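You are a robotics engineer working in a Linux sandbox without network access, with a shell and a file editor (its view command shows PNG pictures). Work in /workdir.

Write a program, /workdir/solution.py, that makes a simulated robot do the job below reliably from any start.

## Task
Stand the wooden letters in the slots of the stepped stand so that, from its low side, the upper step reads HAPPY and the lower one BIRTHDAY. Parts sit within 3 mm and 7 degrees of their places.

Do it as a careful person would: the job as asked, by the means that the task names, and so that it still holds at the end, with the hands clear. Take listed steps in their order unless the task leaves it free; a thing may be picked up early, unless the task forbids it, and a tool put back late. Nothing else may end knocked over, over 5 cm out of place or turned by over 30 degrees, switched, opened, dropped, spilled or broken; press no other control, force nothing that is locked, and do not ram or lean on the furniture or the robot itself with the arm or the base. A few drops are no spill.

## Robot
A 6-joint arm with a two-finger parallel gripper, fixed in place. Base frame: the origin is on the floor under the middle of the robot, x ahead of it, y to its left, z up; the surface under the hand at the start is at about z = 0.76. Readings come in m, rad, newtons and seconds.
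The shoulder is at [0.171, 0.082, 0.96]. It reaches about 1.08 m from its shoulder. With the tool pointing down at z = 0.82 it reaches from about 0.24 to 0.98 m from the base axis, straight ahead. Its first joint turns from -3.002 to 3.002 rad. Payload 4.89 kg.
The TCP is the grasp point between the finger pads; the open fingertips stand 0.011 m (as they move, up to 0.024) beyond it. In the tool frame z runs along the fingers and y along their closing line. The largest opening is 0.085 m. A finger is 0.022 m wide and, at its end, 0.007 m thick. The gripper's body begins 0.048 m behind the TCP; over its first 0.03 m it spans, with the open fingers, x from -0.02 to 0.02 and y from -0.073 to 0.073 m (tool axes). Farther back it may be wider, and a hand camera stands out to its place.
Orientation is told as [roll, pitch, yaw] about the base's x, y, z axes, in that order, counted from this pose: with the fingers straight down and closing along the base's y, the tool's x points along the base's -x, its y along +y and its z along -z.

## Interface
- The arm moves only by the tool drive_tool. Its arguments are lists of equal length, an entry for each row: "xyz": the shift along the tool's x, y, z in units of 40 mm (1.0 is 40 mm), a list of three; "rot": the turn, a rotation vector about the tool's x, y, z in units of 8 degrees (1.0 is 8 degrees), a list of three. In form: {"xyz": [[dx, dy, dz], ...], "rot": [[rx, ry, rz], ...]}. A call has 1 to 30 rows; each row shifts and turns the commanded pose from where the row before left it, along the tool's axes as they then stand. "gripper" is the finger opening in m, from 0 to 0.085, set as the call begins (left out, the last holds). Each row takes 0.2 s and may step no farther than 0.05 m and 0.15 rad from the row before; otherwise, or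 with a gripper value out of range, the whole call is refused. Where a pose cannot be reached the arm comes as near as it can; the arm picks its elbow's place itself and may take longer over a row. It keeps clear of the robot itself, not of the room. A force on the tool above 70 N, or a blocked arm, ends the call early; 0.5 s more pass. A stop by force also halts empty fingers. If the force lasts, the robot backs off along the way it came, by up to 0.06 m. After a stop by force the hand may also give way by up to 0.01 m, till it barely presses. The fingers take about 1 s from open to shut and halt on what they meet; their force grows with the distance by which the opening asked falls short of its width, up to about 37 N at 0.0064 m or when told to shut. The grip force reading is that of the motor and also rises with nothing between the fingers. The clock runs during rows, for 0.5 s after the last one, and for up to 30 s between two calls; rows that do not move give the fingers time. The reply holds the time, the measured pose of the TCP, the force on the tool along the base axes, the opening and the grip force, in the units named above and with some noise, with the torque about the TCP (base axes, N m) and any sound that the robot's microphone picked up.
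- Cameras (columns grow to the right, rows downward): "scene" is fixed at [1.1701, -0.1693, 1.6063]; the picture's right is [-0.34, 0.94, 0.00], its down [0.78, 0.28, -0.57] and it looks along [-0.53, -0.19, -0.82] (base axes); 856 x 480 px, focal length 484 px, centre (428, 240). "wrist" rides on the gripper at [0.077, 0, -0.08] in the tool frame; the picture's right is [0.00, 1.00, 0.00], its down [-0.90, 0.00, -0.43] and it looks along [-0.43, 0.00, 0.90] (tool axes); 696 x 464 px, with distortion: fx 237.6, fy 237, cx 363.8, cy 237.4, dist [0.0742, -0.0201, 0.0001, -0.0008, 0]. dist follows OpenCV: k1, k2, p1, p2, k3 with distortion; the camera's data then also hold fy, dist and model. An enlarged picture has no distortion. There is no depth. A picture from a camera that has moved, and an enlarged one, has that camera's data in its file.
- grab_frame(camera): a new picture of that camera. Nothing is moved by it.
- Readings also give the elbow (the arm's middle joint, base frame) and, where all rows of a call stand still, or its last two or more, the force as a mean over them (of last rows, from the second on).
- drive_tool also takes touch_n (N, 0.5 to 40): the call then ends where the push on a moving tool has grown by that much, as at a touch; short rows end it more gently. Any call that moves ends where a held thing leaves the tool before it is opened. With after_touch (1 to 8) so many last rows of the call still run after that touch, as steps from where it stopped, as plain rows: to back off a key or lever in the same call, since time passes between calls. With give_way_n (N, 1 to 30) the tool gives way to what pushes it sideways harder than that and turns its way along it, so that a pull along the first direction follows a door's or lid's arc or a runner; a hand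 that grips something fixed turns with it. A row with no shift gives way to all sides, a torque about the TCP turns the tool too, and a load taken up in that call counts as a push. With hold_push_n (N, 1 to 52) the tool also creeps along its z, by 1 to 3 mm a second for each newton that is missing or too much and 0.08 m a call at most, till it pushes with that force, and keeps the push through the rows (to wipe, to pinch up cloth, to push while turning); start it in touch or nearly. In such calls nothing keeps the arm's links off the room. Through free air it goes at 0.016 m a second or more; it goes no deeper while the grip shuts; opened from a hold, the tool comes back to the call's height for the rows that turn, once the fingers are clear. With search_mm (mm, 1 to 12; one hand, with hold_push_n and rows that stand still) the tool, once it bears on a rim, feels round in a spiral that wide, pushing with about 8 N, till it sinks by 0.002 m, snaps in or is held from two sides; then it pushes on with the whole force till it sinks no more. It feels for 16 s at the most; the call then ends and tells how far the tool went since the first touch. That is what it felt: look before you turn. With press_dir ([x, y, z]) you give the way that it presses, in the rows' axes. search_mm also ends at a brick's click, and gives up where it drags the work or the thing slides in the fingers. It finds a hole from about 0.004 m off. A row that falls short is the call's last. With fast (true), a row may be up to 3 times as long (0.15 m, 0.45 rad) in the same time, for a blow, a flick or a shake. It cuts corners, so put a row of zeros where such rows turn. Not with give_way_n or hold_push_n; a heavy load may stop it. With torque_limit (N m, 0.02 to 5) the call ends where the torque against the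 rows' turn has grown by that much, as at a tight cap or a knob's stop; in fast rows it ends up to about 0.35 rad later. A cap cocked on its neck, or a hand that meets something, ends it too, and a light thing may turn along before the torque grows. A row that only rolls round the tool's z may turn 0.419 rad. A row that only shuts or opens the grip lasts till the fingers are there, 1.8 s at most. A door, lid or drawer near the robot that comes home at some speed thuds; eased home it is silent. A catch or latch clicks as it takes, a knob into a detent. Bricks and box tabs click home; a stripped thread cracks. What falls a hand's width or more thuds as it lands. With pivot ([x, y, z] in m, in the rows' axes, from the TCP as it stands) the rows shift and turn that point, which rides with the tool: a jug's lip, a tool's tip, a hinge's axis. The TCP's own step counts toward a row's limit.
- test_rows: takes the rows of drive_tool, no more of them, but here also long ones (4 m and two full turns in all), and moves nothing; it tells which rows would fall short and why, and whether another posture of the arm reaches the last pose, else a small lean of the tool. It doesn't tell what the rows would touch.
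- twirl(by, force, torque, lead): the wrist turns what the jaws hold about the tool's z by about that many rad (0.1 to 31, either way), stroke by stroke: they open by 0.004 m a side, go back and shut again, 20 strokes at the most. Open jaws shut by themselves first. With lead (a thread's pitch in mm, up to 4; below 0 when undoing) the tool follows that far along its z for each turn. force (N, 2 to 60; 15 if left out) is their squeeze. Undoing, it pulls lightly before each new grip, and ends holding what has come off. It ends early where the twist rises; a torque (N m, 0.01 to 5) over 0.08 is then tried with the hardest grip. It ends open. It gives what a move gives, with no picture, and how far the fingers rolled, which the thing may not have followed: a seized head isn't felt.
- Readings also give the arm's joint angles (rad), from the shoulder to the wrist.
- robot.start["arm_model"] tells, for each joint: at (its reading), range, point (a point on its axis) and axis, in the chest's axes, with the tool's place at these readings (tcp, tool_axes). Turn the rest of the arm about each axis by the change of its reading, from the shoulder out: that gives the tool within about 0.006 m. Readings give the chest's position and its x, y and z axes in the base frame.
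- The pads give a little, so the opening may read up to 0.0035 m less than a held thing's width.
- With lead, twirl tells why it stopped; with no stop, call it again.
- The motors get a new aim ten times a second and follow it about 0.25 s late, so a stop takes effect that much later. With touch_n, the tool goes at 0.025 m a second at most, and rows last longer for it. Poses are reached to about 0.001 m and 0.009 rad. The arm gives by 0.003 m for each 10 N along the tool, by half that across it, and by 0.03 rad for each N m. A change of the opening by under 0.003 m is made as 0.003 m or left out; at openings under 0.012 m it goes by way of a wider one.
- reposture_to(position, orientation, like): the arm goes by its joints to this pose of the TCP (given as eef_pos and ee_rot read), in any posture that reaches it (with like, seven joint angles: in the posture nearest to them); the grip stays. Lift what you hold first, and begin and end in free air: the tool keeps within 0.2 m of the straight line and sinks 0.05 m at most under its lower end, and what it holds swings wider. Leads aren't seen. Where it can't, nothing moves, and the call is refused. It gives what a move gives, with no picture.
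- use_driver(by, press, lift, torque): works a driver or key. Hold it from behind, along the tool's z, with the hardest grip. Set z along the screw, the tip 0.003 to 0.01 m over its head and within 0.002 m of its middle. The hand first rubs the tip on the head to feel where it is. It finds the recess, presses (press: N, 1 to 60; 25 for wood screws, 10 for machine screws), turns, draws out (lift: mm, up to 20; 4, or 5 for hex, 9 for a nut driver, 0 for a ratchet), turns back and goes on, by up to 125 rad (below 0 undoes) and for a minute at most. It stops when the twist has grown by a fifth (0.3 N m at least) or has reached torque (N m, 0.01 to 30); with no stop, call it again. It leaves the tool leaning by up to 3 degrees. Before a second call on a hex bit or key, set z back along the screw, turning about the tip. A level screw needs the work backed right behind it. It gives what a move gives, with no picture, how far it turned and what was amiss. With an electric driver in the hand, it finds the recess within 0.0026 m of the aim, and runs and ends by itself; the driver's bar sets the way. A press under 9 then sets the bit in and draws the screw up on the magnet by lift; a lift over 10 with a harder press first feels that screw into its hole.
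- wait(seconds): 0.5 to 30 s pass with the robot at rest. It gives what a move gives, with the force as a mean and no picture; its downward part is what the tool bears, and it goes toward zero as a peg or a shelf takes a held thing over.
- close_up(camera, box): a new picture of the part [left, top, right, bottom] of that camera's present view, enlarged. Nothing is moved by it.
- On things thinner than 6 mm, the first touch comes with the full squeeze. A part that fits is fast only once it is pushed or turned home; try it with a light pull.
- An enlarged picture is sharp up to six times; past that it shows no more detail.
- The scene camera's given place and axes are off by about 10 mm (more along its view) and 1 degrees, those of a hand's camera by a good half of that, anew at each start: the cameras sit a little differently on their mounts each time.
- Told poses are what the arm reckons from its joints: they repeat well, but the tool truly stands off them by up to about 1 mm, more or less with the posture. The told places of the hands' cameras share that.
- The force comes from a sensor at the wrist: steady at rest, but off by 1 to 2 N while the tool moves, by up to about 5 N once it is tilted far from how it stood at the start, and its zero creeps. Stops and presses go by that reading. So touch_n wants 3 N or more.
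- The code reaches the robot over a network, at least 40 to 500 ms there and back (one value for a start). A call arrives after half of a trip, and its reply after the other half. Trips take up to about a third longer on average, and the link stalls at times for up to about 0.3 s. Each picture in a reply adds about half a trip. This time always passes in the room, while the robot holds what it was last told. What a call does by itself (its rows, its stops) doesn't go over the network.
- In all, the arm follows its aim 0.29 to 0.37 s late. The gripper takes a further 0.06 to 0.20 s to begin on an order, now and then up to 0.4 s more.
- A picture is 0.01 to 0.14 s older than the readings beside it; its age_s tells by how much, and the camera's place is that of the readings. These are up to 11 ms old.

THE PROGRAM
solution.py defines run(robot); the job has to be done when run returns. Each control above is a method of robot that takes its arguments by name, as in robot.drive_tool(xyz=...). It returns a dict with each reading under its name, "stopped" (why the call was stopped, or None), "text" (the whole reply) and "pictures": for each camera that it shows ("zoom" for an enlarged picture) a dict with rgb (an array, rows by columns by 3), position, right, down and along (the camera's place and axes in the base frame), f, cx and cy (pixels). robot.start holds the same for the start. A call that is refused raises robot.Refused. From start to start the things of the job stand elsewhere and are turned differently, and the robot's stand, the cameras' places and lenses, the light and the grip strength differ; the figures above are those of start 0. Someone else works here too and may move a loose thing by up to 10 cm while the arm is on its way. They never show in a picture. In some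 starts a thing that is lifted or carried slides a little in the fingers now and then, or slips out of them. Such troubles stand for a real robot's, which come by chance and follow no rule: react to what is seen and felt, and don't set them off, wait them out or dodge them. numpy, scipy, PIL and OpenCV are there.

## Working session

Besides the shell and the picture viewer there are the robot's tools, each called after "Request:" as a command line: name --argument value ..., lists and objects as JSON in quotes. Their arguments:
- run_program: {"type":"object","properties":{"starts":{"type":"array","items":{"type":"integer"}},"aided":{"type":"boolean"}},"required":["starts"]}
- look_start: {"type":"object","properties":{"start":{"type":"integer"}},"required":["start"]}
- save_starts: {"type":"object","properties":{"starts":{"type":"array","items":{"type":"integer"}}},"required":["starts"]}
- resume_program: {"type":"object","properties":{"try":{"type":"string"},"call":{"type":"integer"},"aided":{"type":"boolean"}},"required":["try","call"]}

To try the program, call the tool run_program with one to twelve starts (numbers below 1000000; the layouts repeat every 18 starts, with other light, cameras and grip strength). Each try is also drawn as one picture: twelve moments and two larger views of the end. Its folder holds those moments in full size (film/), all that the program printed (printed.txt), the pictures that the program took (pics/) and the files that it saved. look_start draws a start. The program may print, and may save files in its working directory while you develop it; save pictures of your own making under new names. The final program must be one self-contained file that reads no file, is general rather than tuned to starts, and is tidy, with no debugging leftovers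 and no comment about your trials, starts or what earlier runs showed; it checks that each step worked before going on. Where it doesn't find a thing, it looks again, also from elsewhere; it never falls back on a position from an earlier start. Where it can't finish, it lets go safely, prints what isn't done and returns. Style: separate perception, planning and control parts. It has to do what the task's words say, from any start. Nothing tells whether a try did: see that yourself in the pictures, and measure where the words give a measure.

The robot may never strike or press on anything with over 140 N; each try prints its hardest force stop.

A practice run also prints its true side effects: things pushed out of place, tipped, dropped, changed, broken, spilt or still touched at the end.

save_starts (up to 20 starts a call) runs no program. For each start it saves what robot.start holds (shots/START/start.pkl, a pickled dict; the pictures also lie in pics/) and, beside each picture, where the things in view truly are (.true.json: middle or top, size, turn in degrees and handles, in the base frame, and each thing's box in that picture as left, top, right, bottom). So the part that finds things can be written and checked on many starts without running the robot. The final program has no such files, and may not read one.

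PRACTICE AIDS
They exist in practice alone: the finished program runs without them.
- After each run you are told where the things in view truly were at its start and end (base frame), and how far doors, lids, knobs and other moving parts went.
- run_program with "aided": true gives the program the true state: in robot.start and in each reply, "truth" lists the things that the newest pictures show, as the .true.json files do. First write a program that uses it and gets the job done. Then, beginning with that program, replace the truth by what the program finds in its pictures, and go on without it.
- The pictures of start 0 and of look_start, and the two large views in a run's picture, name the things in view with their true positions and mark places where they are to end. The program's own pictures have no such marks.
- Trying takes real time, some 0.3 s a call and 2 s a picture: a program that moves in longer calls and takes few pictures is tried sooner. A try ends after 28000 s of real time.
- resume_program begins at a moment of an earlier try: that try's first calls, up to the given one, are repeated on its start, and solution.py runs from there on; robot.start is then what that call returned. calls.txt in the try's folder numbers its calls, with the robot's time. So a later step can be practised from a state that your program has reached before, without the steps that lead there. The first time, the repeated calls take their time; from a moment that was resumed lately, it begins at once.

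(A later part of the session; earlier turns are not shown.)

```bash
cd /workdir; cat src/80_job.py
```

```text
# ======================================================================================
# The job
# ======================================================================================

class Scout:
    """Moves the hand's camera about to build the world and keep it true."""
    HEIGHT = TABLE_Z + 0.35
    # Bearing from the stand's (degrees), distance from the base and outward lean (degrees) of the overview poses.
    TOUR = [(48, 0.52, 0), (16, 0.52, 0), (-16, 0.52, 0), (-48, 0.52, 0),
            (-38, 0.72, 10), (-13, 0.72, 10), (13, 0.72, 10), (38, 0.72, 10)]

    def __init__(self, arm, camera):
        self.arm, self.camera = arm, camera
        self.world = self.planner = None

    def bearing_of(self, point):
        return np.arctan2(*(point - self.arm.kinematics.base)[1::-1])

    def fly_to(self, bearing, distance, lean=0.0, roll=0.0):
        """Goes to a pose high over the table. Returns False if it is out of reach."""
        outward = np.array([np.cos(bearing), np.sin(bearing), 0])
        axes = turn(np.cross(outward, UP) * lean) @ turn(UP * (bearing + roll)) @ TOOL_DOWN
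        goal = make_pose(axes, self.arm.kinematics.base * (1, 1, 0) + outward * distance + UP * self.HEIGHT)
        if not self.arm.kinematics.reaches(goal):
            return False
        if self.planner:
            self.travel(goal)
        else:
            self.arm.move(raised(self.arm.pose, max(0, self.HEIGHT - 0.03 - self.arm.pose[2, 3])), goal)
        return True

    def travel(self, goal):
        stations = self.planner.route(self.arm.pose, goal, self.arm.opening)
        if stations is None:
            raise Setback("there is no clear way for the hand")
        self.arm.move(*stations)

    def tour(self, bearing):
        return [view for offset, distance, lean in self.TOUR
                if self.fly_to(bearing + offset * DEG, distance, lean * DEG) for view in self.camera.panorama()]

    @staticmethod
    def stand_in(views):
        for view in views:
            support, pose = find_stand(view)
            if support > 0.65:
                return flat_pose(*pose[:2, 3], TABLE_Z, yaw_of(pose))
        return None

    def survey(self):
        """Finds the stand, calibrates the hand's camera on it, and finds the letters and all that is in the way."""
        rough = self.stand_in([View(self.arm.robot.start["pictures"]["scene"], Mount())])
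        ahead = self.bearing_of((self.arm.pose if rough is None else rough)[:3, 3])
        for bearing in ahead + np.array([0, 0, 50, -50]) * DEG:
            views = self.tour(bearing)
            guess = self.stand_in(views[::3][1:] + views[:1])
            if guess is None:
                continue
            distance = min(np.linalg.norm((guess[:3, 3] - self.arm.kinematics.base)[:2]), 0.8)
            for roll, lean in ((90, 0), (155, 20), (-90, 20), (-150, 0)):
                if self.fly_to(self.bearing_of(guess[:3, 3]), distance - 0.003 * lean, lean * DEG, roll * DEG):
                    views.append(self.camera.close_on(guess[:3, 3], 0.4))
            telling = [view for view in views if view.shows(apply(guess, STAND.points)).mean() > 0.4]
            stand = calibrate(telling, guess)
            if np.mean([edge_support(STAND, stand, [view]) > 0.55 for view in telling]) > 0.85:
                break
        else:
            raise Setback("the stand was not found")
        self.camera.mount.table_rgb = table_colour(telling, stand)
        self.world = World(stand)
        find_missing(self.world, views, table_area(stand[:3, 3], 0.7, 5 * MM), [standing_sightings])
        map_table(views, self.world)
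        self.planner = Planner(self.world, self.arm.kinematics)

    def track_stand(self, views):
        """Follows small shifts of the stand. Returns False if it is in view but not where it was."""
        stand, others = self.world.stand, self.world.letter_boxes()
        if sum(len(view.edges_of(STAND_CROSSWISE, stand, others)[0]) for view in views) < 15:
            return True
        support, pose = search_stand(views, stand, 12 * MM, (-2, 0, 2), NUDGED, others)
        if support > 0.5:
            self.world.move_stand(pose)
        return support > 0.5

    def update(self, views, centre, reach):
        """Brings the world in line with fresh views, and looks for lost letters within reach of a centre."""
        world = self.world
        clearest = sorted(views, key=lambda view: -view.shows(apply(world.stand, STAND.points)).mean())[:4]
        if not self.track_stand(clearest) and (guess := self.stand_in(clearest)) is not None:
            world.move_stand(guess)
            self.track_stand(clearest)
        for letter in list(world.letters):
            chosen = best_views(views, letter.middle, near(world.boxes(letter), letter.middle))
            chosen = [view for view in chosen if view.scale_at(letter.middle) > 600]
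            if len(chosen) > 1:
                score, letter.pose = recheck_letter(letter, chosen, world)
                world.note_seat(letter)
                if score < LIKELY:
                    world.lose(letter)
        area = table_area(np.r_[centre[:2], world.table_z], reach, 5 * MM)
        find_missing(world, views, area, [seated_sightings, standing_sightings, fallen_sightings])

    def look_round(self, point):
        """Looks closely, and from all sides, at the table round a point."""
        centre, views = np.r_[point[:2], self.world.table_z + 0.03], []
        for pose in self.planner.viewpoints(centre, self.camera.in_tool, 0.32, 4):
            self.travel(pose)
            views += [self.camera.wide(), self.camera.close_on(centre, 0.3)]
        self.update(views, centre, 0.3)

    def look_everywhere(self, turn_aside):
        centre = self.world.stand[:3, 3]
        views = self.tour(self.bearing_of(centre) + turn_aside)
        self.update(views, centre, 0.7)
        if not self.world.lost and all(letter.confirmed for letter in self.world.letters):
            map_table(views, self.world)


class Handler:
    """Takes up, carries and puts down one letter at a time, and checks each step."""
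    SEATED = 3 * MM

    def __init__(self, scout):
        self.scout, self.arm, self.camera = scout, scout.arm, scout.camera
        self.world, self.planner = scout.world, scout.planner
        self.held = self.grip = self.span = None

    def transfer(self, move):
        self.pick(move)
        if move.slot:
            self.insert(move.slot, move.target)
        else:
            self.set_down(move.target)

    def sight(self, letter):
        """Takes a close look at a letter under the hand and corrects its pose."""
        score, pose = refine_letter(letter, self.camera.close_on(letter.middle, 0.1), self.world.boxes(letter))
        if score < (0.35 if letter.setbacks else 0.55):
            raise Setback(f"the {letter.glyph} is not where it should be")
        letter.pose = pose

    def pick(self, move):
        letter, grasp = move.letter, move.grasp
        self.arm.grip(move.opening)
        self.scout.travel(self.planner.above(letter.pose @ grasp.tool, Planner.HOVER))
        self.sight(letter)
        tool = letter.pose @ grasp.tool
        if self.planner.room_at(tool, move.opening, letter) < 0:
            raise Setback(f"there is no room to take the {letter.glyph}")
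        self.arm.move(self.planner.above(tool, Planner.HOVER - 10 * MM), within=1.5 * MM)
        if self.arm.feel_towards(tool, 4 * MM):
            raise Setback(f"the fingers met something on the way to the {letter.glyph}")
        self.arm.grip(0)
        if abs(self.arm.opening - grasp.span) > 4 * MM:
            self.arm.grip(move.opening)
            raise Setback(f"the fingers did not close on the {letter.glyph} as planned")
        # The pads centre and square the letter; along them it stays where it was.
        off = inverse(tool) @ self.arm.pose
        along_pads = make_pose(turn(turn_vector(off[:3, :3]) * (0, 1, 0)), off[:3, 3] * (1, 0, 1))
        self.held, self.span, self.grip, letter.slot = letter, grasp.span, inverse(grasp.tool @ along_pads), None
        self.look_at_held(unit(np.cross(tool[:3, 1], UP)), (-12, 12), least=0)

    def check_hold(self):
        self.held.pose = self.arm.pose @ self.grip
        if self.arm.opening < 5 * MM:
            raise Setback(f"the {self.held.glyph} has slipped out of the fingers")

    def look_at_held(self, direction=None, distances_mm=(0, 16), least=1.5 * MM):
        """Finds how far the letter has slid between the pads: downwards, unless another direction is given."""
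        self.check_hold()
        letter, across = self.held, self.arm.pose[:3, 1]
        direction = unit(across * across[2] - UP) if direction is None else direction
        view = self.camera.close_on(letter.middle, 0.085)
        score, pose = refine_along(letter, direction, distances_mm, view, self.world.boxes(letter))
        if score > 0.35 and pose_gap(pose, letter.pose)[0] > least:
            letter.pose, self.grip = pose, inverse(self.arm.pose) @ pose

    def height_over(self, target):
        self.check_hold()
        return self.held.pose[2, 3] - target[2, 3]

    def carry(self, target):
        """Lifts the held letter and brings it over its target."""
        goal = raised(target @ inverse(self.grip), Planner.HOVER)
        stations = self.planner.route(self.arm.pose, goal, self.span, self.held, self.grip)
        if stations is None:
            raise Setback(f"there is no clear way for the {self.held.glyph}")
        self.arm.move(*stations[:-1], stride=0.03)
        self.look_at_held()

    def line_up(self, target, height):
        """Brings the held letter straight over its target and feels its way down to a height above it."""
        tool = target @ inverse(self.grip)
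        if self.planner.gap([tool], hand_solid(round(self.span, 3)), self.held) < 0:
            raise Setback(f"the {self.held.glyph} sits too badly in the fingers")
        over = raised(tool, max(height, self.arm.pose[2, 3] - tool[2, 3]))
        if np.greater(pose_gap(self.arm.pose, over), (2.5 * MM, DEG)).any():
            self.arm.move(over, stride=0.02, within=2 * MM)
        self.arm.feel_towards(raised(tool, height), 4 * MM)
        self.check_hold()

    def lower_onto(self, target):
        """Goes straight down till the held letter meets something. Returns how far it then is above its target."""
        self.arm.feel_towards(raised(self.arm.pose, -max(self.height_over(target), 0) - 2 * MM), 2 * MM)
        return self.height_over(target)

    def enter(self, seat):
        """Lowers the held letter into its slot. Returns False if it stays on the rim."""
        self.line_up(seat, SLOT_DEPTH + 5 * MM)
        for _ in range(3):
            if not self.arm.shift_by((seat - self.arm.pose @ self.grip)[:3, 3] * (1, 1, 0)):
                break
        if self.lower_onto(seat) > self.SEATED:
            self.look_at_held()
        for radius in (MM, 2 * MM, 2 * MM):
            if self.SEATED < self.height_over(seat) < SLOT_DEPTH + 1.5 * MM:
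                self.arm.wiggle_down(radius)
                self.lower_onto(seat)
        return self.height_over(seat) < self.SEATED

    def release(self):
        self.check_hold()
        self.arm.grip(self.arm.opening + Planner.RELEASE)
        self.held = None
        self.arm.move(self.planner.above(self.arm.pose, Planner.HOVER), stride=0.015)

    def insert(self, slot, target):
        letter, in_stand = self.held, inverse(self.world.stand) @ target

        def sight_seat():
            view = self.camera.close_on(slot.seat(self.world.stand)[:3, 3] + UP * SLOT_DEPTH, 0.2)
            if not self.scout.track_stand([view]):
                raise Setback("the stand is not where it was")
            return self.world.stand @ in_stand, view

        for _ in range(3):
            self.carry(self.world.stand @ in_stand)
            if self.enter(sight_seat()[0]):
                break
        else:
            raise Setback(f"the {letter.glyph} does not go into its slot")
        self.release()
        letter.pose, view = sight_seat()
        score, letter.pose = refine_along(letter, UP, (0, 14), view, self.world.boxes(letter))
        self.world.note_seat(letter)
        if score < 0.4 or letter.slot is not slot:
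            raise Setback(f"the {letter.glyph} does not seem to sit in its slot")

    def set_down(self, target):
        letter = self.held
        letter.parkings += 1
        self.carry(target)
        self.line_up(target, 12 * MM)
        if self.lower_onto(raised(target, -2 * MM)) > 5 * MM:
            self.look_at_held()
        if self.height_over(target) > 8 * MM:
            raise Setback(f"the {letter.glyph} met something above the table")
        self.release()
        letter.pose = target
        self.sight(letter)

    def free_hand(self):
        """Sets down whatever is still held, and lifts the hand clear."""
        if self.held is not None:
            self.arm.grip(0)
            try:
                self.check_hold()
                move = self.planner.onto_table(self.held, [(0, Grasp(inverse(self.grip), self.span, 0), self.span)])
                if move:
                    self.set_down(move.target)
            except Setback as setback:
                print(f"Setback: {setback}.")
        if self.held is not None:
            if self.arm.opening > 5 * MM:
                self.arm.feel_towards(raised(self.arm.pose, self.world.table_z + 0.03 - self.arm.pose[2, 3]), 3 * MM)
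            self.arm.grip(self.span + Planner.RELEASE)
            self.world.lose(self.held)
            self.held = None
        self.arm.move(*self.planner.way_up(self.arm.pose, self.world.table_z + 0.2, False), stride=0.02)


class Job:
    """Works through the letters, and starts afresh from what it sees whenever a step goes wrong."""
    MAX_STEPS = 80
    SEARCH_TURNS = np.array([8, -8, 25, -25]) * DEG

    def __init__(self, robot):
        self.arm = Arm(robot)
        self.scout = Scout(self.arm, HandCamera(self.arm))
        self.handler = self.trouble_at = None
        self.searches, self.inspected = 0, True

    def work(self):
        self.scout.survey()
        self.handler = Handler(self.scout)
        for _ in range(self.MAX_STEPS):
            try:
                if not (self.look_again() or self.move_next()):
                    return
            except Setback as setback:
                print(f"Setback: {setback}.")
                self.trouble_at = self.arm.pose[:3, 3]

    def look_again(self):
        """Clears up the most pressing doubt about where the letters are. Returns False if there is none."""
        world = self.scout.world
        doubtful = [letter for letter in world.letters if not letter.confirmed]
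        if self.trouble_at is not None:
            self.handler.free_hand()
            self.scout.look_round(self.trouble_at)
            self.trouble_at = None
        elif doubtful:
            doubtful[0].confirmed = True
            self.scout.look_round(doubtful[0].middle)
        elif world.lost and self.searches < len(self.SEARCH_TURNS):
            self.searches += 1
            self.scout.look_everywhere(self.SEARCH_TURNS[self.searches - 1])
        else:
            self.searches *= bool(world.lost)
            return False
        return True

    def move_next(self):
        """Moves one letter, or inspects the stand when one of its steps is done. Returns False at the end."""
        world, move = self.scout.world, self.scout.planner.next_move()
        upper_begun = any(letter.slot and letter.slot.upper for letter in world.letters)
        if not self.inspected and (move is None or (move.slot and move.slot.upper and not upper_begun)):
            self.inspected = True
            self.scout.look_round(world.stand[:3, 3])
        elif move is None:
            return False
        else:
            self.inspected = False
            try:
                self.handler.transfer(move)
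            except Setback:
                move.letter.setbacks += 1
                raise
        return True

    def finish(self):
        """Leaves the hand empty and clear, and tells what is not done."""
        if self.handler:
            try:
                self.handler.free_hand()
            except (Setback, self.arm.robot.Refused) as reason:
                print(f"The hand could not be lifted clear: {reason}.")
        undone = self.scout.world.open_slots() if self.handler else SLOTS
        for slot in undone:
            print(f"Not done: the {slot.glyph} on the {'upper' if slot.upper else 'lower'} step.")
        if not undone:
            print("The stand reads HAPPY BIRTHDAY.")


def run(robot):
    job = Job(robot)
    try:
        job.work()
    except (Setback, robot.Refused) as reason:
        print(f"Stopped: {reason}.")
    job.finish()
```

```bash
cd /workdir; cat src/35_letters.py src/40_clutter.py src/50_kin.py
```

```text
# Likenesses from which a letter is taken to be there, and the pixels per metre of a close view.
LIKELY, CERTAIN, SHARP = 0.5, 0.68, 1200
ANY_POSE = np.array([0.01, 0.01, 0.01, 0.2, 0.2, 0.2])


def paint_fit(shape, pose, shifts, views, others=()):
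    """How much of the letter's painted surface has its colour in the pictures under each shift."""
    total, count = np.zeros(len(shifts)), 0
    for view in views:
        points = apply(pose, shape.paint[shape.sees(shape.paint, apply(inverse(pose), view.eye))])
        points = points[view.shows(points, others)]
        total += view.chance_of(shape.glyph, shifted_pixels(view, points, shifts)).sum(1)
        count += len(points)
    return total / max(count, 30)


def likeness(shape, pose, views, others=()):
    """How well the pictures bear out a letter at this pose by edges and colour, from 0 to 1."""
    paint = paint_fit(shape, pose, np.zeros((1, 3)), views, others)[0]
    return edge_support(shape, pose, views, others) * min(1.0, paint / 0.45) ** 0.5


def best_views(views, point, others=(), count=4):
    """The sharpest views of a point, from directions as different as can be had."""
    around = point + 0.02 * np.vstack([np.eye(3), -np.eye(3)])
    left, chosen = [view for view in views if view.shows(around, others).mean() > 0.6], []

    def worth(view):
        apart = [np.linalg.norm(unit(view.eye - point) - unit(other.eye - point)) for other in chosen]
        return min(view.scale_at(point), 2500) * (0.05 + min(apart + [0.5]))

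    while left and len(chosen) < count:
        chosen.append(max(left, key=worth))
        left = [view for view in left if np.linalg.norm(view.eye - chosen[-1].eye) > 0.03]
    return chosen


def near(boxes, point, distance=0.2):
    return [box for box in boxes if np.linalg.norm(box.pose[:3, 3] - point) < distance + box.half.max()]


def search_letter(shape, poses, shifts, views, spread, others=(), axes=np.eye(3), keep=4):
    """Tries each pose under each shift and fits the best of them. Returns the highest likeness and its pose."""
    tries = []
    for pose in poses:
        fit = edge_fit(shape, pose, shifts, views, others) + 0.3 * paint_fit(shape, pose, shifts, views, others)
        tries.append((fit.max(), shifted(pose, shifts[fit.argmax()])))
    fitted = [align(shape, seed, views, spread, (2.5, 2, 1.5, 1, 0.7, 0.5), others, axes)
              for seed in best_distinct(tries, keep, np.inf, 17 * DEG)]
    return max(((likeness(shape, pose, views, others), pose) for pose in fitted), key=score_of)


def both_ways(glyph, pose):
    """The pose, and its mirror image if the letter looks different from behind."""
    return [pose] if glyph in SYMMETRIC else [pose, pose @ HALF_TURN]


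def table_area(centre, reach, cell):
    ticks = np.arange(-reach, reach, cell)
    return grid(centre[0] + ticks, centre[1] + ticks, [centre[2]])[:, :, 0]


def in_the_open(area, world):
    """Which points of the area lie on the table and clear of the other things on it."""
    faces = ConvexHull(world.outline).equations
    return ((area[..., :2] @ faces[:, :2].T + faces[:, 2]).max(2) < 0.02) & (world.clutter.query(area)[0] > 7 * MM)


def colour_contrast(glyph, views, area, heights, boxes):
    """For each height over the area, how much more the letter's colour shows there than round about."""
    points = area.reshape(-1, 3)
    total, weight = np.zeros((2, len(heights), len(points)), np.float32)
    for view in views:
        pixels = shifted_pixels(view, points, np.outer(heights, UP))
        clear = view.clear_at(pixels, boxes) * np.float32(min(view.focal / 500, 1))
        total += clear * view.chance_of(glyph, pixels)
        weight += clear
    votes = (total / (weight + 0.5)).reshape(-1, *area.shape[:2])
    across = np.array([0, 1, 1]) / (area[1, 0, 0] - area[0, 0, 0])
    return ndimage.gaussian_filter(votes, 7 * MM * across) - 1.5 * ndimage.gaussian_filter(votes, 30 * MM * across)


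def sighting(glyph, pose, views):
    """A letter as it was seen. One that has fallen counts as confirmed only if it was seen from close by."""
    letter = Letter(glyph, pose)
    letter.confirmed = letter.upright or sum(view.scale_at(letter.middle) > SHARP for view in views) > 1
    return letter


def standing_sightings(glyph, views, area, world):
    """Letters of this kind that seem to stand on the table: (likeness, letter)."""
    contrast = colour_contrast(glyph, views, area, (0.022, 0.038, 0.054), world.boxes()).mean(0)
    for x, y in peaks(contrast, 9, 1 + 2 * world.missing().count(glyph)):
        others = near(world.boxes(), area[x, y])
        chosen = best_views(views, area[x, y] + LETTER_MIDDLE, others)
        if len(chosen) > 1 and contrast[x, y] > 0.08:
            poses = [flat_pose(*area[x, y], yaw * DEG) for yaw in range(0, 180 if glyph in SYMMETRIC else 360, 10)]
            score, pose = search_letter(SHAPES[glyph], poses, shifts_within(0.018, 2 * MM), chosen, ON_TABLE, others)
            yield score, sighting(glyph, pose, chosen)


def seated_sightings(glyph, views, _area, world):
    """Letters of this kind that seem to stand in any of the open slots, either way round: (likeness, letter)."""
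    shape, rises = SHAPES[glyph], np.outer(np.arange(0, 13, 1.5) * MM, UP)
    for seat in [slot.seat(world.stand) for slot in world.open_slots()]:
        others = near(world.boxes(), seat[:3, 3])
        chosen = best_views(views, apply(seat, LETTER_MIDDLE + UP * SLOT_DEPTH), others)
        if len(chosen) > 1 and paint_fit(shape, seat, rises, chosen, others).max() > 0.2:
            score, pose = search_letter(shape, both_ways(glyph, seat), rises, chosen, ANY_POSE * 0.1, others)
            yield score, sighting(glyph, pose, chosen)


@lru_cache
def attitudes():
    """Rotations spread over all the ways that a letter can lie, those square to the table among them."""
    rotations = []
    for slant in np.arange(0, 181, 15) * DEG:
        around = max(1, 4 * round(6 * np.sin(slant)))
        rotations += [(yaw, slant, roll) for roll in np.arange(around) * 2 * np.pi / around
                      for yaw in np.arange(0, 360, 15) * DEG]
    return Rotation.from_euler("ZYZ", rotations).as_matrix()


def colour_poses(shape, spot, views, others, count=150):
    """The poses round a spot in which most of the letter's body falls on its colour and the space next to it not."""
    body = shape.paint[::4] - shape.paint.mean(0)
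    halo = LETTER_BOX.grown(4 * MM).skin(16 * MM) - shape.paint.mean(0)
    weights = np.r_[np.full(len(body), 1 / len(body)), np.full(len(halo), -0.5 / len(halo))]
    ticks = np.arange(-30, 31) * 2 * MM
    cube = spot + grid(ticks, ticks, ticks).reshape(-1, 3)
    shown = [(view.shows(cube, others), view.chance_of(shape.glyph, view.project(cube))) for view in views]
    votes = sum(seen * chance for seen, chance in shown) / (sum(seen for seen, _ in shown) + 0.3)
    votes = votes.reshape((len(ticks),) * 3) ** 2
    turned = np.vstack([body, halo]) @ attitudes().transpose(0, 2, 1)
    shifts = shifts_within(8 * MM, 4 * MM, np.array([-8, -4, 0, 4, 8]) * MM)
    fits = []
    for shift in shifts:
        cells = np.int32((turned + shift) / (2 * MM) + 30.5).clip(0, 60)
        fits.append(votes[cells[..., 0], cells[..., 1], cells[..., 2]] @ weights)
    fits = np.array(fits)
    return [make_pose(attitudes()[i], spot + shifts[fits[:, i].argmax()] - attitudes()[i] @ shape.paint.mean(0))
            for i in np.argsort(-fits.max(0))[:count]]


def put_to_rest(shape, pose, table_z):
    """The poses close to this one in which the letter lies or stands squarely on the table."""
    for normal, depth in shape.rests:
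        facing = pose[:3, :3] @ normal
        level = nudged(pose, LETTER_MIDDLE, np.r_[0, 0, 0, np.cross(facing, -UP)])
        height = apply(level, normal * depth)[2] - table_z
        if facing[2] < -np.cos(12 * DEG) and abs(height) < 6 * MM:
            yield raised(level, -height)


def come_to_rest(shape, pose, views, world, others):
    """The likeness and pose of a letter about here, given that it rests on the table or leans on something."""
    fits = [(0.0, pose)]
    for rest in put_to_rest(shape, pose, world.table_z):
        rest = align(shape, rest, views, ON_TABLE, (1.5, 1, 0.7, 0.5), others)
        fits.append((likeness(shape, rest, views, others), rest))
    body = apply(pose, shape.paint)
    sunk = np.mean([box.holds(body) for box in world.stand_boxes()], 1).max()
    if (others and box_gap(stacked([LETTER_BOX.placed(pose)]), stacked(others)) < 3 * MM and sunk < 0.3
            and apply(pose, shape.points)[:, 2].min() > world.table_z - 3 * MM):
        fits.append((likeness(shape, pose, views, others) - 0.04, pose))
    return max(fits, key=score_of)


def fallen_sightings(glyph, views, area, world):
    """Letters of this kind that seem to lie or lean anywhere over the area: (likeness, letter)."""
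    shape, heights = SHAPES[glyph], np.arange(0.002, 0.135, 0.006)
    contrast = colour_contrast(glyph, views, area, heights, world.boxes())
    contrast = ndimage.gaussian_filter1d(contrast, 1.0, 0, mode="nearest")
    by_stand = world.stand_boxes()[0].grown(0.03).holds(area)
    contrast *= in_the_open(area, world) & (by_stand | (heights < 0.05)[:, None, None])
    for level, x, y in peaks(contrast, (11, 11, 11), 2 + world.missing().count(glyph)):
        spot = area[x, y] + UP * max(heights[level], 8 * MM)
        others = near(world.boxes(), spot, 0.12)
        chosen = best_views(views, spot, others)
        if len(chosen) > 1 and contrast[level, x, y] > 0.06:
            shifts = shifts_within(4 * MM, 2 * MM, np.arange(-4, 5, 2) * MM)
            _, pose = search_letter(shape, colour_poses(shape, spot, chosen, others), shifts, chosen, ANY_POSE,
                                    others, keep=10)
            score, pose = come_to_rest(shape, pose, chosen, world, others)
            yield score, sighting(glyph, pose, chosen)


def find_missing(world, views, area, searches):
    """Adds the likeliest sightings of missing letters to the world, as far as there is room for them."""
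    def add_above(least):
        for score, seen in sorted(sightings, key=score_of, reverse=True):
            if score > least and seen.glyph in world.missing() and all(
                    np.linalg.norm(seen.middle - other.middle) > 13 * MM for other in world.letters):
                world.add(seen)

    sightings = []
    for search in searches:
        sightings += [entry for glyph in sorted(set(world.missing())) for entry in search(glyph, views, area, world)]
        add_above(CERTAIN)
    add_above(LIKELY)


def recheck_letter(letter, views, world):
    """The likeness and pose of a letter where it was last seen, from several sides."""
    others = near(world.boxes(letter), letter.middle)
    _, pose = search_letter(letter.shape, both_ways(letter.glyph, letter.pose), shifts_within(4 * MM, 2 * MM), views,
                            ANY_POSE * 0.2, others)
    return come_to_rest(letter.shape, pose, views, world, others)


def refine_letter(letter, view, others):
    """The likeness and pose of a letter that may stand a little aside of where it was last seen."""
    poses = [nudged(letter.pose, LETTER_MIDDLE, np.r_[0, 0, 0, UP * angle * DEG]) for angle in range(-12, 13, 4)]
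    return search_letter(letter.shape, poses, shifts_within(9 * MM, MM), [view], ON_TABLE, near(others, letter.middle))


def refine_along(letter, direction, distances_mm, view, others):
    """The likeness and pose of a letter that is guided by the pads or a slot and may have slid one way."""
    sideways = unit(np.cross(direction, np.eye(3)[abs(direction).argmin()]))
    axes = np.column_stack([sideways, np.cross(direction, sideways), direction])
    others, spread = near(others, letter.middle), np.array([0.3 * MM, 0.3 * MM, 2 * MM, 0.002, 0.002, 0.002])
    fits = [search_letter(letter.shape, [letter.pose], np.outer(distances, direction) * MM, [view], spread, others, axes)
            for distances in ((-0.5, 0, 0.5), np.arange(*distances_mm, 0.5))]
    return fits[int(fits[1][0] > fits[0][0] + 0.03)]


def carve(views, area, heights, known):
    """For each height over the area: in how many views bare table lies behind it, and in how many something else."""
    bare, other = np.zeros((2, len(heights), *area.shape[:2]), np.int16)
    for view in views:
        wood = surface_odds()[SURFACES.index("table")][view.colours] > 128
        label = np.where(ndimage.binary_erosion(wood, np.ones((3, 3))), 1, np.where(wood, 0, 2))
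        label[view.cover(view.in_the_way + known)] = 0
        label = np.pad(label[1:-1, 1:-1], 1)
        pixels = shifted_pixels(view, area.reshape(-1, 3), np.outer(heights, UP))
        cells = np.int32(np.clip(pixels + 0.5, 0, view.size - 1))
        seen = label[cells[..., 1], cells[..., 0]].reshape(bare.shape)
        bare += seen == 1
        other += seen == 2
    return bare, other


def glass_rings(views, area):
    """Large circles on the table, as the rims of glass covers make them: centre and radius."""
    cell, points = area[1, 0, 0] - area[0, 0, 0], area.reshape(-1, 3)
    lines, weight = np.zeros((8, len(points)), np.float32), np.zeros(len(points), np.float32)
    for view in views:
        pixels = view.project(points)
        seen = np.flatnonzero(view.clear_at(pixels))
        dx, dy = (view.project(points[seen] + step) - pixels[seen] for step in np.eye(3)[:2] * MM)
        sharpness = np.minimum(np.linalg.norm(dx, axis=1) * np.linalg.norm(dy, axis=1), 1)
        weight[seen] += sharpness
        for k, angle in enumerate(np.arange(8) * np.pi / 8):
            run = dy * np.cos(angle) - dx * np.sin(angle)
            lines[k, seen] += sharpness * view.edge_scores(pixels[seen], run[:, ::-1] * (-1, 1))
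    lines = np.clip(lines / (weight + 0.3), 0, 0.15).reshape(8, *area.shape[:2])
    radii = np.arange(0.07, 0.2, cell / 2)
    votes = np.zeros((len(radii), *area.shape[:2]), np.float32)
    for (i, radius), angle in product(enumerate(radii), np.arange(64) * np.pi / 32):
        offset = np.round(radius / cell * np.array([np.cos(angle), np.sin(angle)])).astype(int)
        votes[i] += np.roll(lines[round(angle * 8 / np.pi) % 8], -offset, (0, 1)) / 64 / 0.15
    return [(area[x, y], radii[i]) for i, x, y in peaks(votes, (99, 41, 41), 8) if votes[i, x, y] > 0.8]


def map_table(views, world):
    """Gives the world the table's outline, and points that fill whatever else stands on the table."""
    area, heights = table_area(world.stand[:3, 3], 0.8, 8 * MM), np.arange(0, 0.26, 0.012)
    bare, other = carve(views, area, heights, [box.grown(4 * MM) for box in world.boxes()])
    wood = bare[0] > other[0]
    patches, _ = ndimage.label(ndimage.binary_opening(wood & (bare[0] >= 2), np.ones((3, 3))))
    table = patches == np.bincount(patches[patches > 0], minlength=2).argmax()
    hull = cv2.convexHull(np.int32(np.argwhere(table)[:, ::-1]))
    on_table = cv2.fillConvexPoly(np.zeros(table.shape, np.uint8), hull, 1) > 0
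    world.outline = np.float32(area[hull[:, 0, 1], hull[:, 0, 0], :2])

    layers = np.cumprod((bare == 0) & (other >= 2), 0).sum(0) * ndimage.binary_erosion(on_table, iterations=2)
    layers = ndimage.grey_opening(ndimage.grey_closing(layers, 2), 4)
    layers = ndimage.grey_dilation(layers, footprint=np.hypot(*np.mgrid[-2:3, -2:3]) < 2.3)
    points = [area[layers > level] + UP * height for level, height in enumerate(heights)]
    for centre, radius in glass_rings(views, table_area(world.stand[:3, 3], 0.66, 3 * MM)):
        distance = np.linalg.norm(area - centre, axis=2)
        if wood[distance < 0.9 * radius].mean() > 0.6 and all(
                np.linalg.norm(box.pose[:2, 3] - centre[:2]) > radius for box in world.boxes()):
            angles = np.arange(0, 2 * np.pi, 6 * MM / radius)
            rim = centre + radius * np.column_stack([np.cos(angles), np.sin(angles), 0 * angles])
            disc = np.vstack([rim, area[distance < radius]])
            points += [disc + UP * height for height in np.linspace(0, 1.4 * radius, 24)]
    world.clutter = cKDTree(np.vstack(points + [[(0, 0, 0)]]))


# ======================================================================================
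# Planning
# ======================================================================================

class Kinematics:
    """Closed-form joint angles of the arm in its elbow-up posture."""
    MIN_ELBOW, MAX_ROLL, MAX_SWING = 0.22, 2.9, 1.9

    def __init__(self, start):
        model, chest = start["arm_model"], np.array(start["chest position"])
        points, axes = np.array(model["point"]) + chest, np.array(model["axis"])
        self.base = points[0]
        self.upper = np.linalg.norm(np.cross(points[3] - points[1], axes[1]))
        self.fore = np.linalg.norm(np.cross(points[4] - points[3], axes[1]))
        self.side = (points[5] - points[0]) @ axes[1]
        self.wrist = abs((points[6] - points[5]) @ axes[5])
        self.hand = (model["tcp"] + chest - points[5]) @ axes[6]

    def solve(self, pose):
        """Swing of the first joint, roll of the last, and points along wrist and forearm; None if out of reach."""
        x, z = pose[:3, 0], pose[:3, 2]
        centre = pose[:3, 3] - self.hand * z - self.base
        distance = np.hypot(*centre[:2])
        if distance < 0.3:
            return None
        swing = np.arctan2(centre[1], centre[0]) - np.arcsin(self.side / distance)
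        ahead, left = np.array([np.cos(swing), np.sin(swing), 0]), np.array([-np.sin(swing), np.cos(swing), 0])
        link = unit(np.cross(z, left))
        end = centre - self.wrist * link
        out, up = end @ ahead, end[2]
        bend = (out ** 2 + up ** 2 - self.upper ** 2 - self.fore ** 2) / (2 * self.upper * self.fore)
        roll = np.arctan2(-x @ np.cross(z, link), -x @ link)
        if not (-0.85 < bend < np.cos(self.MIN_ELBOW) and abs(roll) < self.MAX_ROLL
                and abs(swing) < self.MAX_SWING and abs(z @ left) < 0.9):
            return None
        lift = np.arctan2(out, up) - np.arctan2(self.fore * np.sqrt(1 - bend ** 2), self.upper + self.fore * bend)
        elbow = self.upper * (np.sin(lift) * ahead + np.cos(lift) * UP)
        forearm = np.linspace(out * ahead + up * UP, elbow, 5)
        return swing, roll, self.base + np.vstack([centre, end, forearm])

    def reaches(self, *poses):
        return all(self.solve(pose) is not None for pose in poses)

    def line(self, start, goal, stride, twist=0.13):
        """Poses along a straight way. The tool leans over by the shortest arc and rolls within its joint's range."""
        from_z, to_z = start[:3, 2], goal[:3, 2]
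        lean = unit(np.cross(from_z, to_z)) * np.arccos(np.clip(from_z @ to_z, -1, 1))
        roll = yaw_of((turn(lean) @ start[:3, :3]).T @ goal[:3, :3])
        a, b = self.solve(start), self.solve(goal)
        if a is not None and b is not None:
            by_joints = (b[1] - a[1]) - (b[0] - a[0])
            roll += 2 * np.pi * round((by_joints - roll) / (2 * np.pi))
        shift = goal[:3, 3] - start[:3, 3]
        count = int(np.ceil(max(1, np.linalg.norm(shift) / stride, np.hypot(roll, np.linalg.norm(lean)) / twist)))
        return [make_pose(turn(lean * share) @ start[:3, :3] @ turn(UP * roll * share), start[:3, 3] + shift * share)
                for share in np.arange(1, count + 1) / count]
```

```bash
cd /workdir; cat src/55_plan.py src/70_arm.py; cat dev/hook.py dev/mk.sh dev/build.sh
```

```text
@dataclass(eq=False)
class Grasp:
    """The tool's pose in a letter's frame, and the width between the pads there."""
    tool: np.ndarray
    span: float
    cost: float

    @property
    def by_faces(self):
        return self.span == THICKNESS


# Heights (mm) at which a letter can be taken by its narrow sides, and its width there.
SIDE_HOLDS = {"H": [(48, 35)], "A": [(7, 35)], "P": [(46, 35)], "Y": [(58, 34.6), (7, 35)], "B": [(30, 35), (48.5, 33)],
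              "I": [(57, 24.8)], "R": [(46, 35)], "T": [(57, 35)], "D": [(42, 35)]}


@lru_cache
def grasps_of(glyph):
    """All ways to hold a letter: by its faces, ends or sides, leaning about the closing line, either way round."""
    grasps = []

    def add(closing, along, tip, span, cost):
        for y in (closing, -closing):
            axes = np.column_stack([np.cross(y, along), y, along])
            grasps.append(Grasp(make_pose(axes, tip - along * fingertip_reach(span)), span, cost))

    x, y = np.eye(3)[:2]
    for lean in np.array([0, 10, -10, 20, -20, 30, -30, 40, -40, 50, -50, 60, -60]) * DEG:
        along = x * np.sin(lean) - UP * np.cos(lean)
        add(y, along, UP * 46 * MM + along * 14 * MM, THICKNESS, abs(lean))
        add(y, along, UP * 48 * MM + along * 5 * MM, THICKNESS, abs(lean) + 1)
    for lean in np.array([75, -75, 90, -90, 110, -110, 135, -135, 180]) * DEG:
        along = x * np.sin(lean) - UP * np.cos(lean)
        add(y, along, UP * (12 if abs(lean) > 2 else 36) * MM + along * 7 * MM, THICKNESS, 3)
    for side, lean in product((y, -y), np.array([0, 20, -20]) * DEG):
        along = side * np.cos(lean) + x * np.sin(lean)
        add(UP, along, LETTER_MIDDLE + side * (4.5 * MM - PAD_HALF_WIDTH * abs(np.sin(lean))), HEIGHT, 3)
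    for (height, span), lean in product(np.array(SIDE_HOLDS[glyph]) * MM, np.arange(-135, 136, 15) * DEG):
        along = y * np.sin(lean) - UP * np.cos(lean)
        if abs(lean) < 50 * DEG and height > FOOT:
            add(x, along, UP * height + along * 9 * MM, span, 1 + abs(lean))
        if abs(lean) > 20 * DEG or glyph == "A":
            # The leading corner of the pads stays just short of the face that a lying letter rests on.
            corner = y * np.sign(lean) * (THICKNESS / 2 - 2.5 * MM) + UP * height
            across = np.cross(x, along)
            tip = corner - across * np.sign(round(across[1] * lean, 6)) * PAD_HALF_WIDTH
            tip[2] = max(tip[2], 3 * MM + PAD_HALF_WIDTH * abs(np.sin(lean))) if along[2] < 0 else tip[2]
            add(x, along, tip, span, 1.5 + abs(abs(lean) - 45 * DEG) + (height < FOOT))
    return grasps


class Solid:
    """Boxes that ride with the tool."""

    def __init__(self, boxes):
        self.centres, self.axes, self.halves = stacked(boxes)
        self.skin = np.vstack([box.skin(16 * MM) for box in boxes])

    def at(self, pose):
        return apply(pose, self.centres), self.axes @ pose[:3, :3].T, self.halves


@lru_cache
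def hand_solid(opening):
    return Solid(finger_boxes(opening) + HAND_BODY + CAMERA_BODY)


@dataclass
class Move:
    """One transfer of a letter: to a slot, or, with no slot, to a free place on the table."""
    letter: Letter
    grasp: Grasp
    opening: float
    target: np.ndarray
    slot: Slot
    cost: float


class Planner:
    """Chooses which letter goes where, how it is held, and the ways there."""
    HOVER = 65 * MM
    RELEASE = 8 * MM
    LINK_RADIUS = 0.065
    LEVELS = TABLE_Z + np.array([0.125, 0.15, 0.175, 0.2, 0.24, 0.29, 0.35])

    def __init__(self, world, kinematics):
        self.world, self.kinematics = world, kinematics

    def gap(self, poses, solid, without=None):
        """The least room that a solid and the arm have at these tool poses; -1 if one is out of reach."""
        postures = [self.kinematics.solve(pose) for pose in poses]
        if any(posture is None for posture in postures):
            return -1.0
        boxes, least = stacked(self.world.boxes(without)), 0.03
        for pose, (_, _, links) in zip(poses, postures):
            skin = apply(pose, solid.skin)
            least = min(least, box_gap(solid.at(pose), boxes), skin[:, 2].min() - self.world.table_z + 3 * MM,
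                        self.world.clutter.query(skin, distance_upper_bound=0.04)[0].min() - 4 * MM,
                        self.world.clutter.query(links, distance_upper_bound=0.1)[0].min() - self.LINK_RADIUS,
                        links[:, 2].min() - self.world.table_z - 0.1 - self.LINK_RADIUS / 2)
            if least < 0:
                break
        return least

    def room_at(self, tool, opening, letter):
        """The room that the hand has as it comes down to a pose."""
        if tool[2, 2] > -np.cos(62 * DEG) or abs(tool[2, 1]) > 0.8:
            return -1.0
        way = [self.above(tool, height) for height in (0, 15 * MM, 40 * MM, self.HOVER + 10 * MM)]
        return self.gap(way, hand_solid(opening), letter)

    @staticmethod
    def above(tool, height):
        """A pose over the tool's, on the steepest line that runs along the pads."""
        return shifted(tool, unit(UP - tool[:3, 1] * tool[2, 1]) * height)

    @staticmethod
    def tightness(room):
        return np.inf if room < 1.5 * MM else 6 * MM / room

    def picks(self, letter, pose, grasps):
        """The grasps that can take a letter at this pose: cost, grasp and the opening to come down with."""
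        found = []
        for grasp in grasps:
            tool = pose @ grasp.tool
            for play, price in ((16 * MM, 0), (9 * MM, 1)):
                cost = self.tightness(self.room_at(tool, grasp.span + play, letter))
                if cost < np.inf:
                    found.append((cost + price + grasp.cost + 2 * (1 + tool[2, 2]), grasp, grasp.span + play))
                if cost < 1:
                    break
        return sorted(found, key=lambda pick: pick[0])

    def best_placing(self, letter, picks, targets):
        """The cheapest move that joins one of the picks to one of the (slot, pose) targets."""
        best = None
        for cost, grasp, opening in picks:
            if best is not None and cost > best.cost:
                break
            for slot, target in targets:
                total = cost + self.tightness(self.room_at(target @ grasp.tool, grasp.span + self.RELEASE, letter))
                if total < np.inf:
                    rolls = [self.kinematics.solve(pose @ grasp.tool) for pose in (letter.pose, target)]
                    total += 0.1 * abs(rolls[0][1] - rolls[1][1]) if rolls[0] else 0
                if total < (best.cost if best else np.inf):
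                    best = Move(letter, grasp, opening, target, slot, total)
        return best

    def into_slot(self, letter, slots):
        others = [other.box for other in self.world.loose() if other is not letter]
        targets = [(slot, seat) for slot, seat in self.world.seats(letter.glyph, slots) if not others or box_gap(
            stacked([LETTER_BOX.placed(raised(seat, h)) for h in (0, HEIGHT)]), stacked(others)) > 3 * MM]
        grasps = [grasp for grasp in grasps_of(letter.glyph) if grasp.by_faces and grasp.cost < 3]
        return self.best_placing(letter, self.picks(letter, letter.pose, grasps), targets)

    def free_places(self, letter):
        """Open spots on the table within easy reach, the best first."""
        ticks = np.arange(-0.9, 0.9, 0.025)
        spots = np.stack(np.meshgrid(ticks, ticks), -1).reshape(-1, 2)
        spots = spots[abs(np.linalg.norm(spots, axis=1) - 0.66) < 0.2] + self.kinematics.base[:2]
        to_edge = np.array([cv2.pointPolygonTest(self.world.outline, tuple(spot), True) for spot in spots])
        spots, to_edge = spots[to_edge > 0.05], to_edge[to_edge > 0.05]
        low = np.column_stack([spots, np.full(len(spots), self.world.table_z + 0.02)])
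        things = cKDTree(np.vstack([box.skin(15 * MM) for box in self.world.boxes(letter)]))
        room = np.minimum(things.query(low)[0], self.world.clutter.query(low)[0] - 0.02)
        way = np.linalg.norm(low - letter.middle, axis=1) + np.linalg.norm(low - self.world.stand[:3, 3], axis=1)
        order = np.argsort(0.1 * way - np.minimum(room, 0.1) - 0.5 * np.minimum(to_edge, 0.1))
        chosen = []
        for spot in spots[order[room[order] > 0.04]]:
            if all(np.linalg.norm(spot - other) > 0.045 for other in chosen):
                chosen.append(spot)
        return chosen[:12]

    def onto_table(self, letter, picks):
        """A move that stands a letter where it can be taken again by its faces, or else lays it in the open."""
        lying_poses = [make_pose(turn(axis * np.pi / 2), np.cross(UP, axis) * HEIGHT / 2 + UP * rest / 2)
                       for axis, rest in zip(np.vstack([np.eye(3)[:2], -np.eye(3)[:2]]), (THICKNESS, WIDTH) * 2)]
        places = self.free_places(letter)
        upright_holds = [grasp for grasp in grasps_of(letter.glyph) if grasp.by_faces and grasp.cost == 0]
        for spot in places:
            targets = [flat_pose(*spot, self.world.table_z, yaw) for yaw in np.arange(0, 360, 30) * DEG]
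            targets = [(None, pose) for pose in targets if self.picks(letter, pose, upright_holds)]
            move = self.best_placing(letter, picks, targets)
            if move:
                return move
        for spot in places if not letter.upright else []:
            targets = [(None, flat_pose(*spot, self.world.table_z, yaw) @ lying) for yaw in np.arange(0, 360, 45) * DEG
                       for lying in lying_poses]
            move = self.best_placing(letter, picks, targets)
            if move:
                return move
        return None

    def next_move(self):
        """Fills the lower step first. A letter that cannot go straight in, or blocks one, is set down elsewhere."""
        loose = sorted(self.world.loose(), key=lambda letter: letter.setbacks)
        for upper in (False, True):
            slots = [slot for slot in self.world.open_slots() if slot.upper == upper]
            wanted = [letter for letter in loose if any(slot.glyph == letter.glyph for slot in slots)]
            moves = [move for letter in wanted if (move := self.into_slot(letter, slots))]
            if moves:
                return min(moves, key=lambda move: move.cost + 2 * move.letter.setbacks)
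            places = [letter.middle for letter in wanted] + [slot.seat(self.world.stand)[:3, 3] for slot in slots]
            blockers = [other for other in loose if wanted and other not in wanted
                        and any(np.linalg.norm(other.middle - place) < 0.12 for place in places)]
            for letter in sorted(wanted + blockers, key=lambda letter: letter.parkings):
                picks = self.picks(letter, letter.pose, grasps_of(letter.glyph))
                move = self.onto_table(letter, picks) if picks and letter.parkings < 3 else None
                if move:
                    return move
        return None

    def way_up(self, pose, level, draw_in):
        """Stations from a pose up to a level. Where the arm is too short, or if asked, they draw in towards it."""
        climb = [raised(pose, h) for h in np.linspace(0, max(0.0, level - pose[2, 3]), 12)]
        reached = [station for station in climb if self.kinematics.reaches(station)] or [pose]
        outward = (pose[:3, 3] - self.kinematics.base) * (1, 1, 0)
        if np.linalg.norm(outward) < 0.75 or (len(reached) == len(climb) and not draw_in):
            return [climb[-1]]
        return [reached[-1], shifted(climb[-1], unit(outward) * 0.7 - outward)]

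    def route(self, start, goal, opening, held=None, grip=None):
        """The lowest clear way between two tool poses: straight up, across, and straight down; None if there is none.
        A held letter comes with its pose in the tool frame."""
        solids = [hand_solid(round(opening, 3))] + ([Solid([LETTER_BOX.placed(grip)])] if held else [])
        best, most = None, 2 * MM
        for draw_in, level in product((False, True), self.LEVELS):
            stations = self.way_up(start, level, draw_in) + self.way_up(goal, level, draw_in)[::-1]
            poses = stations[:1] + [pose for a, b in zip(stations, stations[1:])
                                    for pose in self.kinematics.line(a, b, 0.02)]
            room = min(self.gap(poses, solid, held) for solid in solids)
            if room > most + MM:
                best, most = stations + [goal], room
            if room > 14 * MM:
                break
        return best

    def viewpoints(self, target, camera_in_tool, distance, count):
        """Clear tool poses from which the hand's camera sees a point at a slant, from sides as different as can be."""
        outward = unit((target - self.kinematics.base) * (1, 1, 0))
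        found = []
        for azimuth in np.arange(0, 360, 30) * DEG:
            back = turn(UP * azimuth) @ unit(UP - 0.7 * outward)
            for tilt, roll in product(np.array([0, 20, 40]) * DEG, np.array([0, 45, -45, 90, -90, 135, -135]) * DEG):
                axes = turn(np.cross(outward, UP) * tilt) @ turn(UP * (np.arctan2(*outward[1::-1]) + roll)) @ TOOL_DOWN
                tool = make_pose(axes, target + back * distance - axes @ camera_in_tool[:3, 3])
                x, y, z = apply(inverse(tool @ camera_in_tool), target)
                if (abs(x) < 0.8 * z and -0.55 * z < y < 0 and tool[2, 3] > self.world.table_z + 0.17
                        and self.gap([tool], hand_solid(MAX_OPENING)) > 0.02):
                    found.append(tool)
                    break
        return [found[i] for i in sorted({round(k * len(found) / count) % len(found) for k in range(count) if found})]


# ======================================================================================
# Control
# ======================================================================================

class Setback(Exception):
    """A step did not go as planned."""


class Arm:
    """Moves the tool and works the fingers, and checks where they got to."""
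    ROW_SHIFT, ROW_TURN, MAX_ROWS, TOUCH_N = 0.04, 8 * DEG, 30, 5

    def __init__(self, robot):
        self.robot, self.reading = robot, robot.start
        self.kinematics = Kinematics(robot.start)

    @property
    def pose(self):
        rotation = Rotation.from_euler("xyz", self.reading["ee_rot"]).as_matrix()
        return make_pose(rotation @ TOOL_DOWN, self.reading["eef_pos"])

    @property
    def opening(self):
        return float(np.clip(self.reading["grip_width"], 0, MAX_OPENING))

    def drive(self, poses, **options):
        """Runs through the poses from where the tool stands. Returns why it stopped early, or None."""
        steps = [inverse(a) @ b for a, b in zip([self.pose] + poses, poses)]
        for first in range(0, len(steps), self.MAX_ROWS):
            rows = steps[first:first + self.MAX_ROWS]
            self.reading = self.robot.drive_tool(
                xyz=[(row[:3, 3] / self.ROW_SHIFT).tolist() for row in rows],
                rot=[(turn_vector(row[:3, :3]) / self.ROW_TURN).tolist() for row in rows], **options)
            if self.reading["stopped"]:
                return self.reading["stopped"]
        return None

    def move(self, *stations, stride=0.04, within=8 * MM):
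        """Goes in straight lines through the stations and ends at the last one."""
        goal = stations[-1]
        for _ in range(3):
            poses = [self.pose]
            for station in stations:
                poses += self.kinematics.line(poses[-1], station, stride) + [station] * 2
            stop = self.drive(poses[1:])
            if stop:
                raise Setback(f"the arm {stop.split(';')[0]}")
            distance, angle = pose_gap(self.pose, goal)
            if distance < within and angle < 0.01 + 3 * within:
                return
            stations = [goal]
        if distance > within + 2 * MM or angle > 0.04:
            raise Setback("the arm did not get to where it was sent")

    def feel_towards(self, goal, stride):
        """Creeps to the goal and stops at a touch. Returns why it stopped early, or None."""
        return self.drive(self.kinematics.line(self.pose, goal, stride), touch_n=self.TOUCH_N)

    def shift_by(self, offset):
        """A small correction. The arm makes no steps under a millimetre, so it goes by whole ones."""
        steps = np.trunc(offset / MM + 0.45 * np.sign(offset))
        if steps.any():
            self.drive([shifted(self.pose, steps * MM)] * 2)
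        return steps.any()

    def grip(self, opening):
        self.drive([self.pose] * 3, gripper=float(min(opening, MAX_OPENING)))

    def wiggle_down(self, radius):
        """Presses down lightly and goes once round a small square, so that what is held finds its way in."""
        square = np.array([(0, 0), (1, 0), (1, 1), (0, 1), (-1, 1), (-1, 0), (-1, -1), (0, -1), (1, -1), (1, 0), (0, 0)])
        self.drive([shifted(self.pose, np.r_[corner * radius, 0]) for corner in square],
                   hold_push_n=self.TOUCH_N, press_dir=(-UP @ self.pose[:3, :3]).tolist())


class HandCamera:
    """Takes views with the camera on the wrist."""

    def __init__(self, arm):
        self.arm, self.mount = arm, Mount()
        self.lens = arm.robot.start["pictures"]["wrist"]
        self.size = np.array(np.shape(self.lens["rgb"])[1::-1])
        self.in_tool = inverse(arm.pose) @ told_camera(self.lens)

    def crop(self, centre, zoom):
        half = self.size / 2 / zoom
        centre = np.clip(centre, half, self.size - half)
        box = [int(round(edge)) for edge in (*(centre - half), *(centre + half))]
        picture = self.arm.robot.close_up(camera="wrist", box=box)["pictures"]["zoom"]
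        hand = finger_boxes(self.arm.opening + 7 * MM) + HAND_BODY[:1]
        return View(picture, self.mount, [box.grown(3 * MM).placed(self.arm.pose) for box in hand])

    def wide(self):
        return self.crop(self.size / 2, 1)

    def panorama(self):
        """The whole view, and enlarged halves of its part above the fingers."""
        return [self.wide()] + [self.crop(self.size * (side, 0.3), 2) for side in (0.27, 0.75)]

    def close_on(self, point, span):
        """A view of a point that takes in about this span from top to bottom."""
        local = apply(inverse(self.arm.pose @ self.in_tool @ self.mount.offset), point)
        ray = local[:2] / max(local[2], 0.01)
        k1, k2 = self.lens.get("dist", (0, 0))[:2]
        bulge = 1 + k1 * min(ray @ ray, 2) + k2 * min(ray @ ray, 2) ** 2
        zoom = self.size[1] / (self.lens["f"] * span / max(local[2], 0.01))
        return self.crop(ray * bulge * self.lens["f"] + (self.lens["cx"], self.lens["cy"]), np.clip(zoom, 1, 6))


# ---- development hook: logs the steps and compares with the truth where it is given
import pickle, time
LOG=open('log.txt','w'); JOB=[]; T0=time.time()
def say(*a): _print(round(JOB[0].arm.reading['clock']),*a,file=LOG,flush=True)
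_print=print
def print(*a,**k):
    _print(*a,**k)
    if 'file' not in k: say('>>',*a)
def wrap(owner,name,after):
    f=owner[name] if isinstance(owner,dict) else getattr(owner,name)
    def g(*a,**k):
        r=f(*a,**k); after(r,*a,**k); return r
    if isinstance(owner,dict): owner[name]=g
    else: setattr(owner,name,g)
G=globals()
def delta(a,b):
    d=inverse(a)@b; m=apply(d,LETTER_MIDDLE)-LETTER_MIDDLE; return ' '.join(f'{v:.1f}' for v in m*1000)+' | '+' '.join(f'{v:.1f}' for v in turn_vector(d[:3,:3])/DEG)
def tell(l): return (l.glyph,np.round(l.middle,3).tolist(),round(np.arccos(np.clip(l.pose[2,2],-1,1))/DEG),round(np.arcsin(np.clip(l.pose[2,1],-1,1))/DEG))
wrap(G,'refine_along',lambda r,l,d,ds,view,o: say('  along',ds[1],l.glyph,round(r[0],2),delta(l.pose,r[1])))
wrap(G,'refine_letter',lambda r,l,view,o: say('  sight',l.glyph,round(r[0],2),delta(l.pose,r[1])))
RE=[]
wrap(G,'recheck_letter',lambda r,l,views,w: RE.append(f'{l.glyph}{round(r[0]*100)}'+(f'({delta(l.pose,r[1])})' if np.greater(pose_gap(l.pose,r[1]),(2.5*MM,4*DEG)).any() else '')))
wrap(G,'search_stand',lambda r,views,guess,reach,*a,**k: reach<0.02 and say('  stand',round(r[0],2),delta(guess,r[1])))
wrap(G,'calibrate',lambda r,views,guess: say('calibrated',len(views),np.round(r[:3,3],4),round(yaw_of(r)/DEG,2),np.round(np.percentile([edge_support(STAND,r,[v]) for v in views],[0,15,50]),2)))
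def _logged(f):
    def g(glyph,views,area,world):
        out=list(f(glyph,views,area,world))
        if world.clutter is not None: say('  ',f.__name__[:6],[(round(s,2),*tell(l)) for s,l in out if s>0.3])
        else: RE.append(glyph+'/'.join(str(round(s*100)) for s,l in out))
        return out
    return g
for _n in ('seated_sightings','standing_sightings','fallen_sightings'): G[_n]=_logged(G[_n])
def _found(r,w,views,area,f):
    say('LOOKED',len(views),' '.join(RE),'missing',w.missing(),[tell(l) for l in w.loose() if not l.upright]); RE.clear()
wrap(G,'find_missing',_found)
def _move(m,p):
    if m: say('MOVE',m.letter.glyph,'slot' if m.slot else 'park' if m.target[2,2]>0.9 else 'lay',round(m.grasp.span*1000),'tilt',round(np.arccos(min(1,-(m.letter.pose@m.grasp.tool)[2,2]))/DEG),'cost',round(m.cost,1),np.round(m.letter.middle,3),'real',round(time.time()-T0))
    else: say('NO MOVE',[tell(l) for l in p.world.loose()],'real',round(time.time()-T0))
    if not m and p.world.loose(): pickle.dump(p.world,open(f'world{round(JOB[0].arm.reading["clock"])}.pkl','wb')) if False else np.save(f'world{round(JOB[0].arm.reading["clock"])}.npy',dict(stand=p.world.stand,letters=[(l.glyph,l.pose) for l in p.world.letters],clutter=p.world.clutter.data,outline=p.world.outline),allow_pickle=True)
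wrap(Planner,'next_move',_move)
wrap(Handler,'lower_onto',lambda r,j,target: say('  lower',round(r*1000,1),delta(target,j.arm.pose@j.grip)))
wrap(Arm,'wiggle_down',lambda r,a,radius: say('  WIGGLE',radius*1000))
wrap(Job,'__init__',lambda r,j,robot: JOB.append(j))
#!/bin/bash
cd /workdir; dev/build.sh; cat dev/lib.py "$@" > solution.py; python3 -c "import runpy; runpy.run_path('/workdir/solution.py')"; rm -f log.txt
#!/bin/bash
cd /workdir; cat src/[0-9]*.py > dev/lib.py
```

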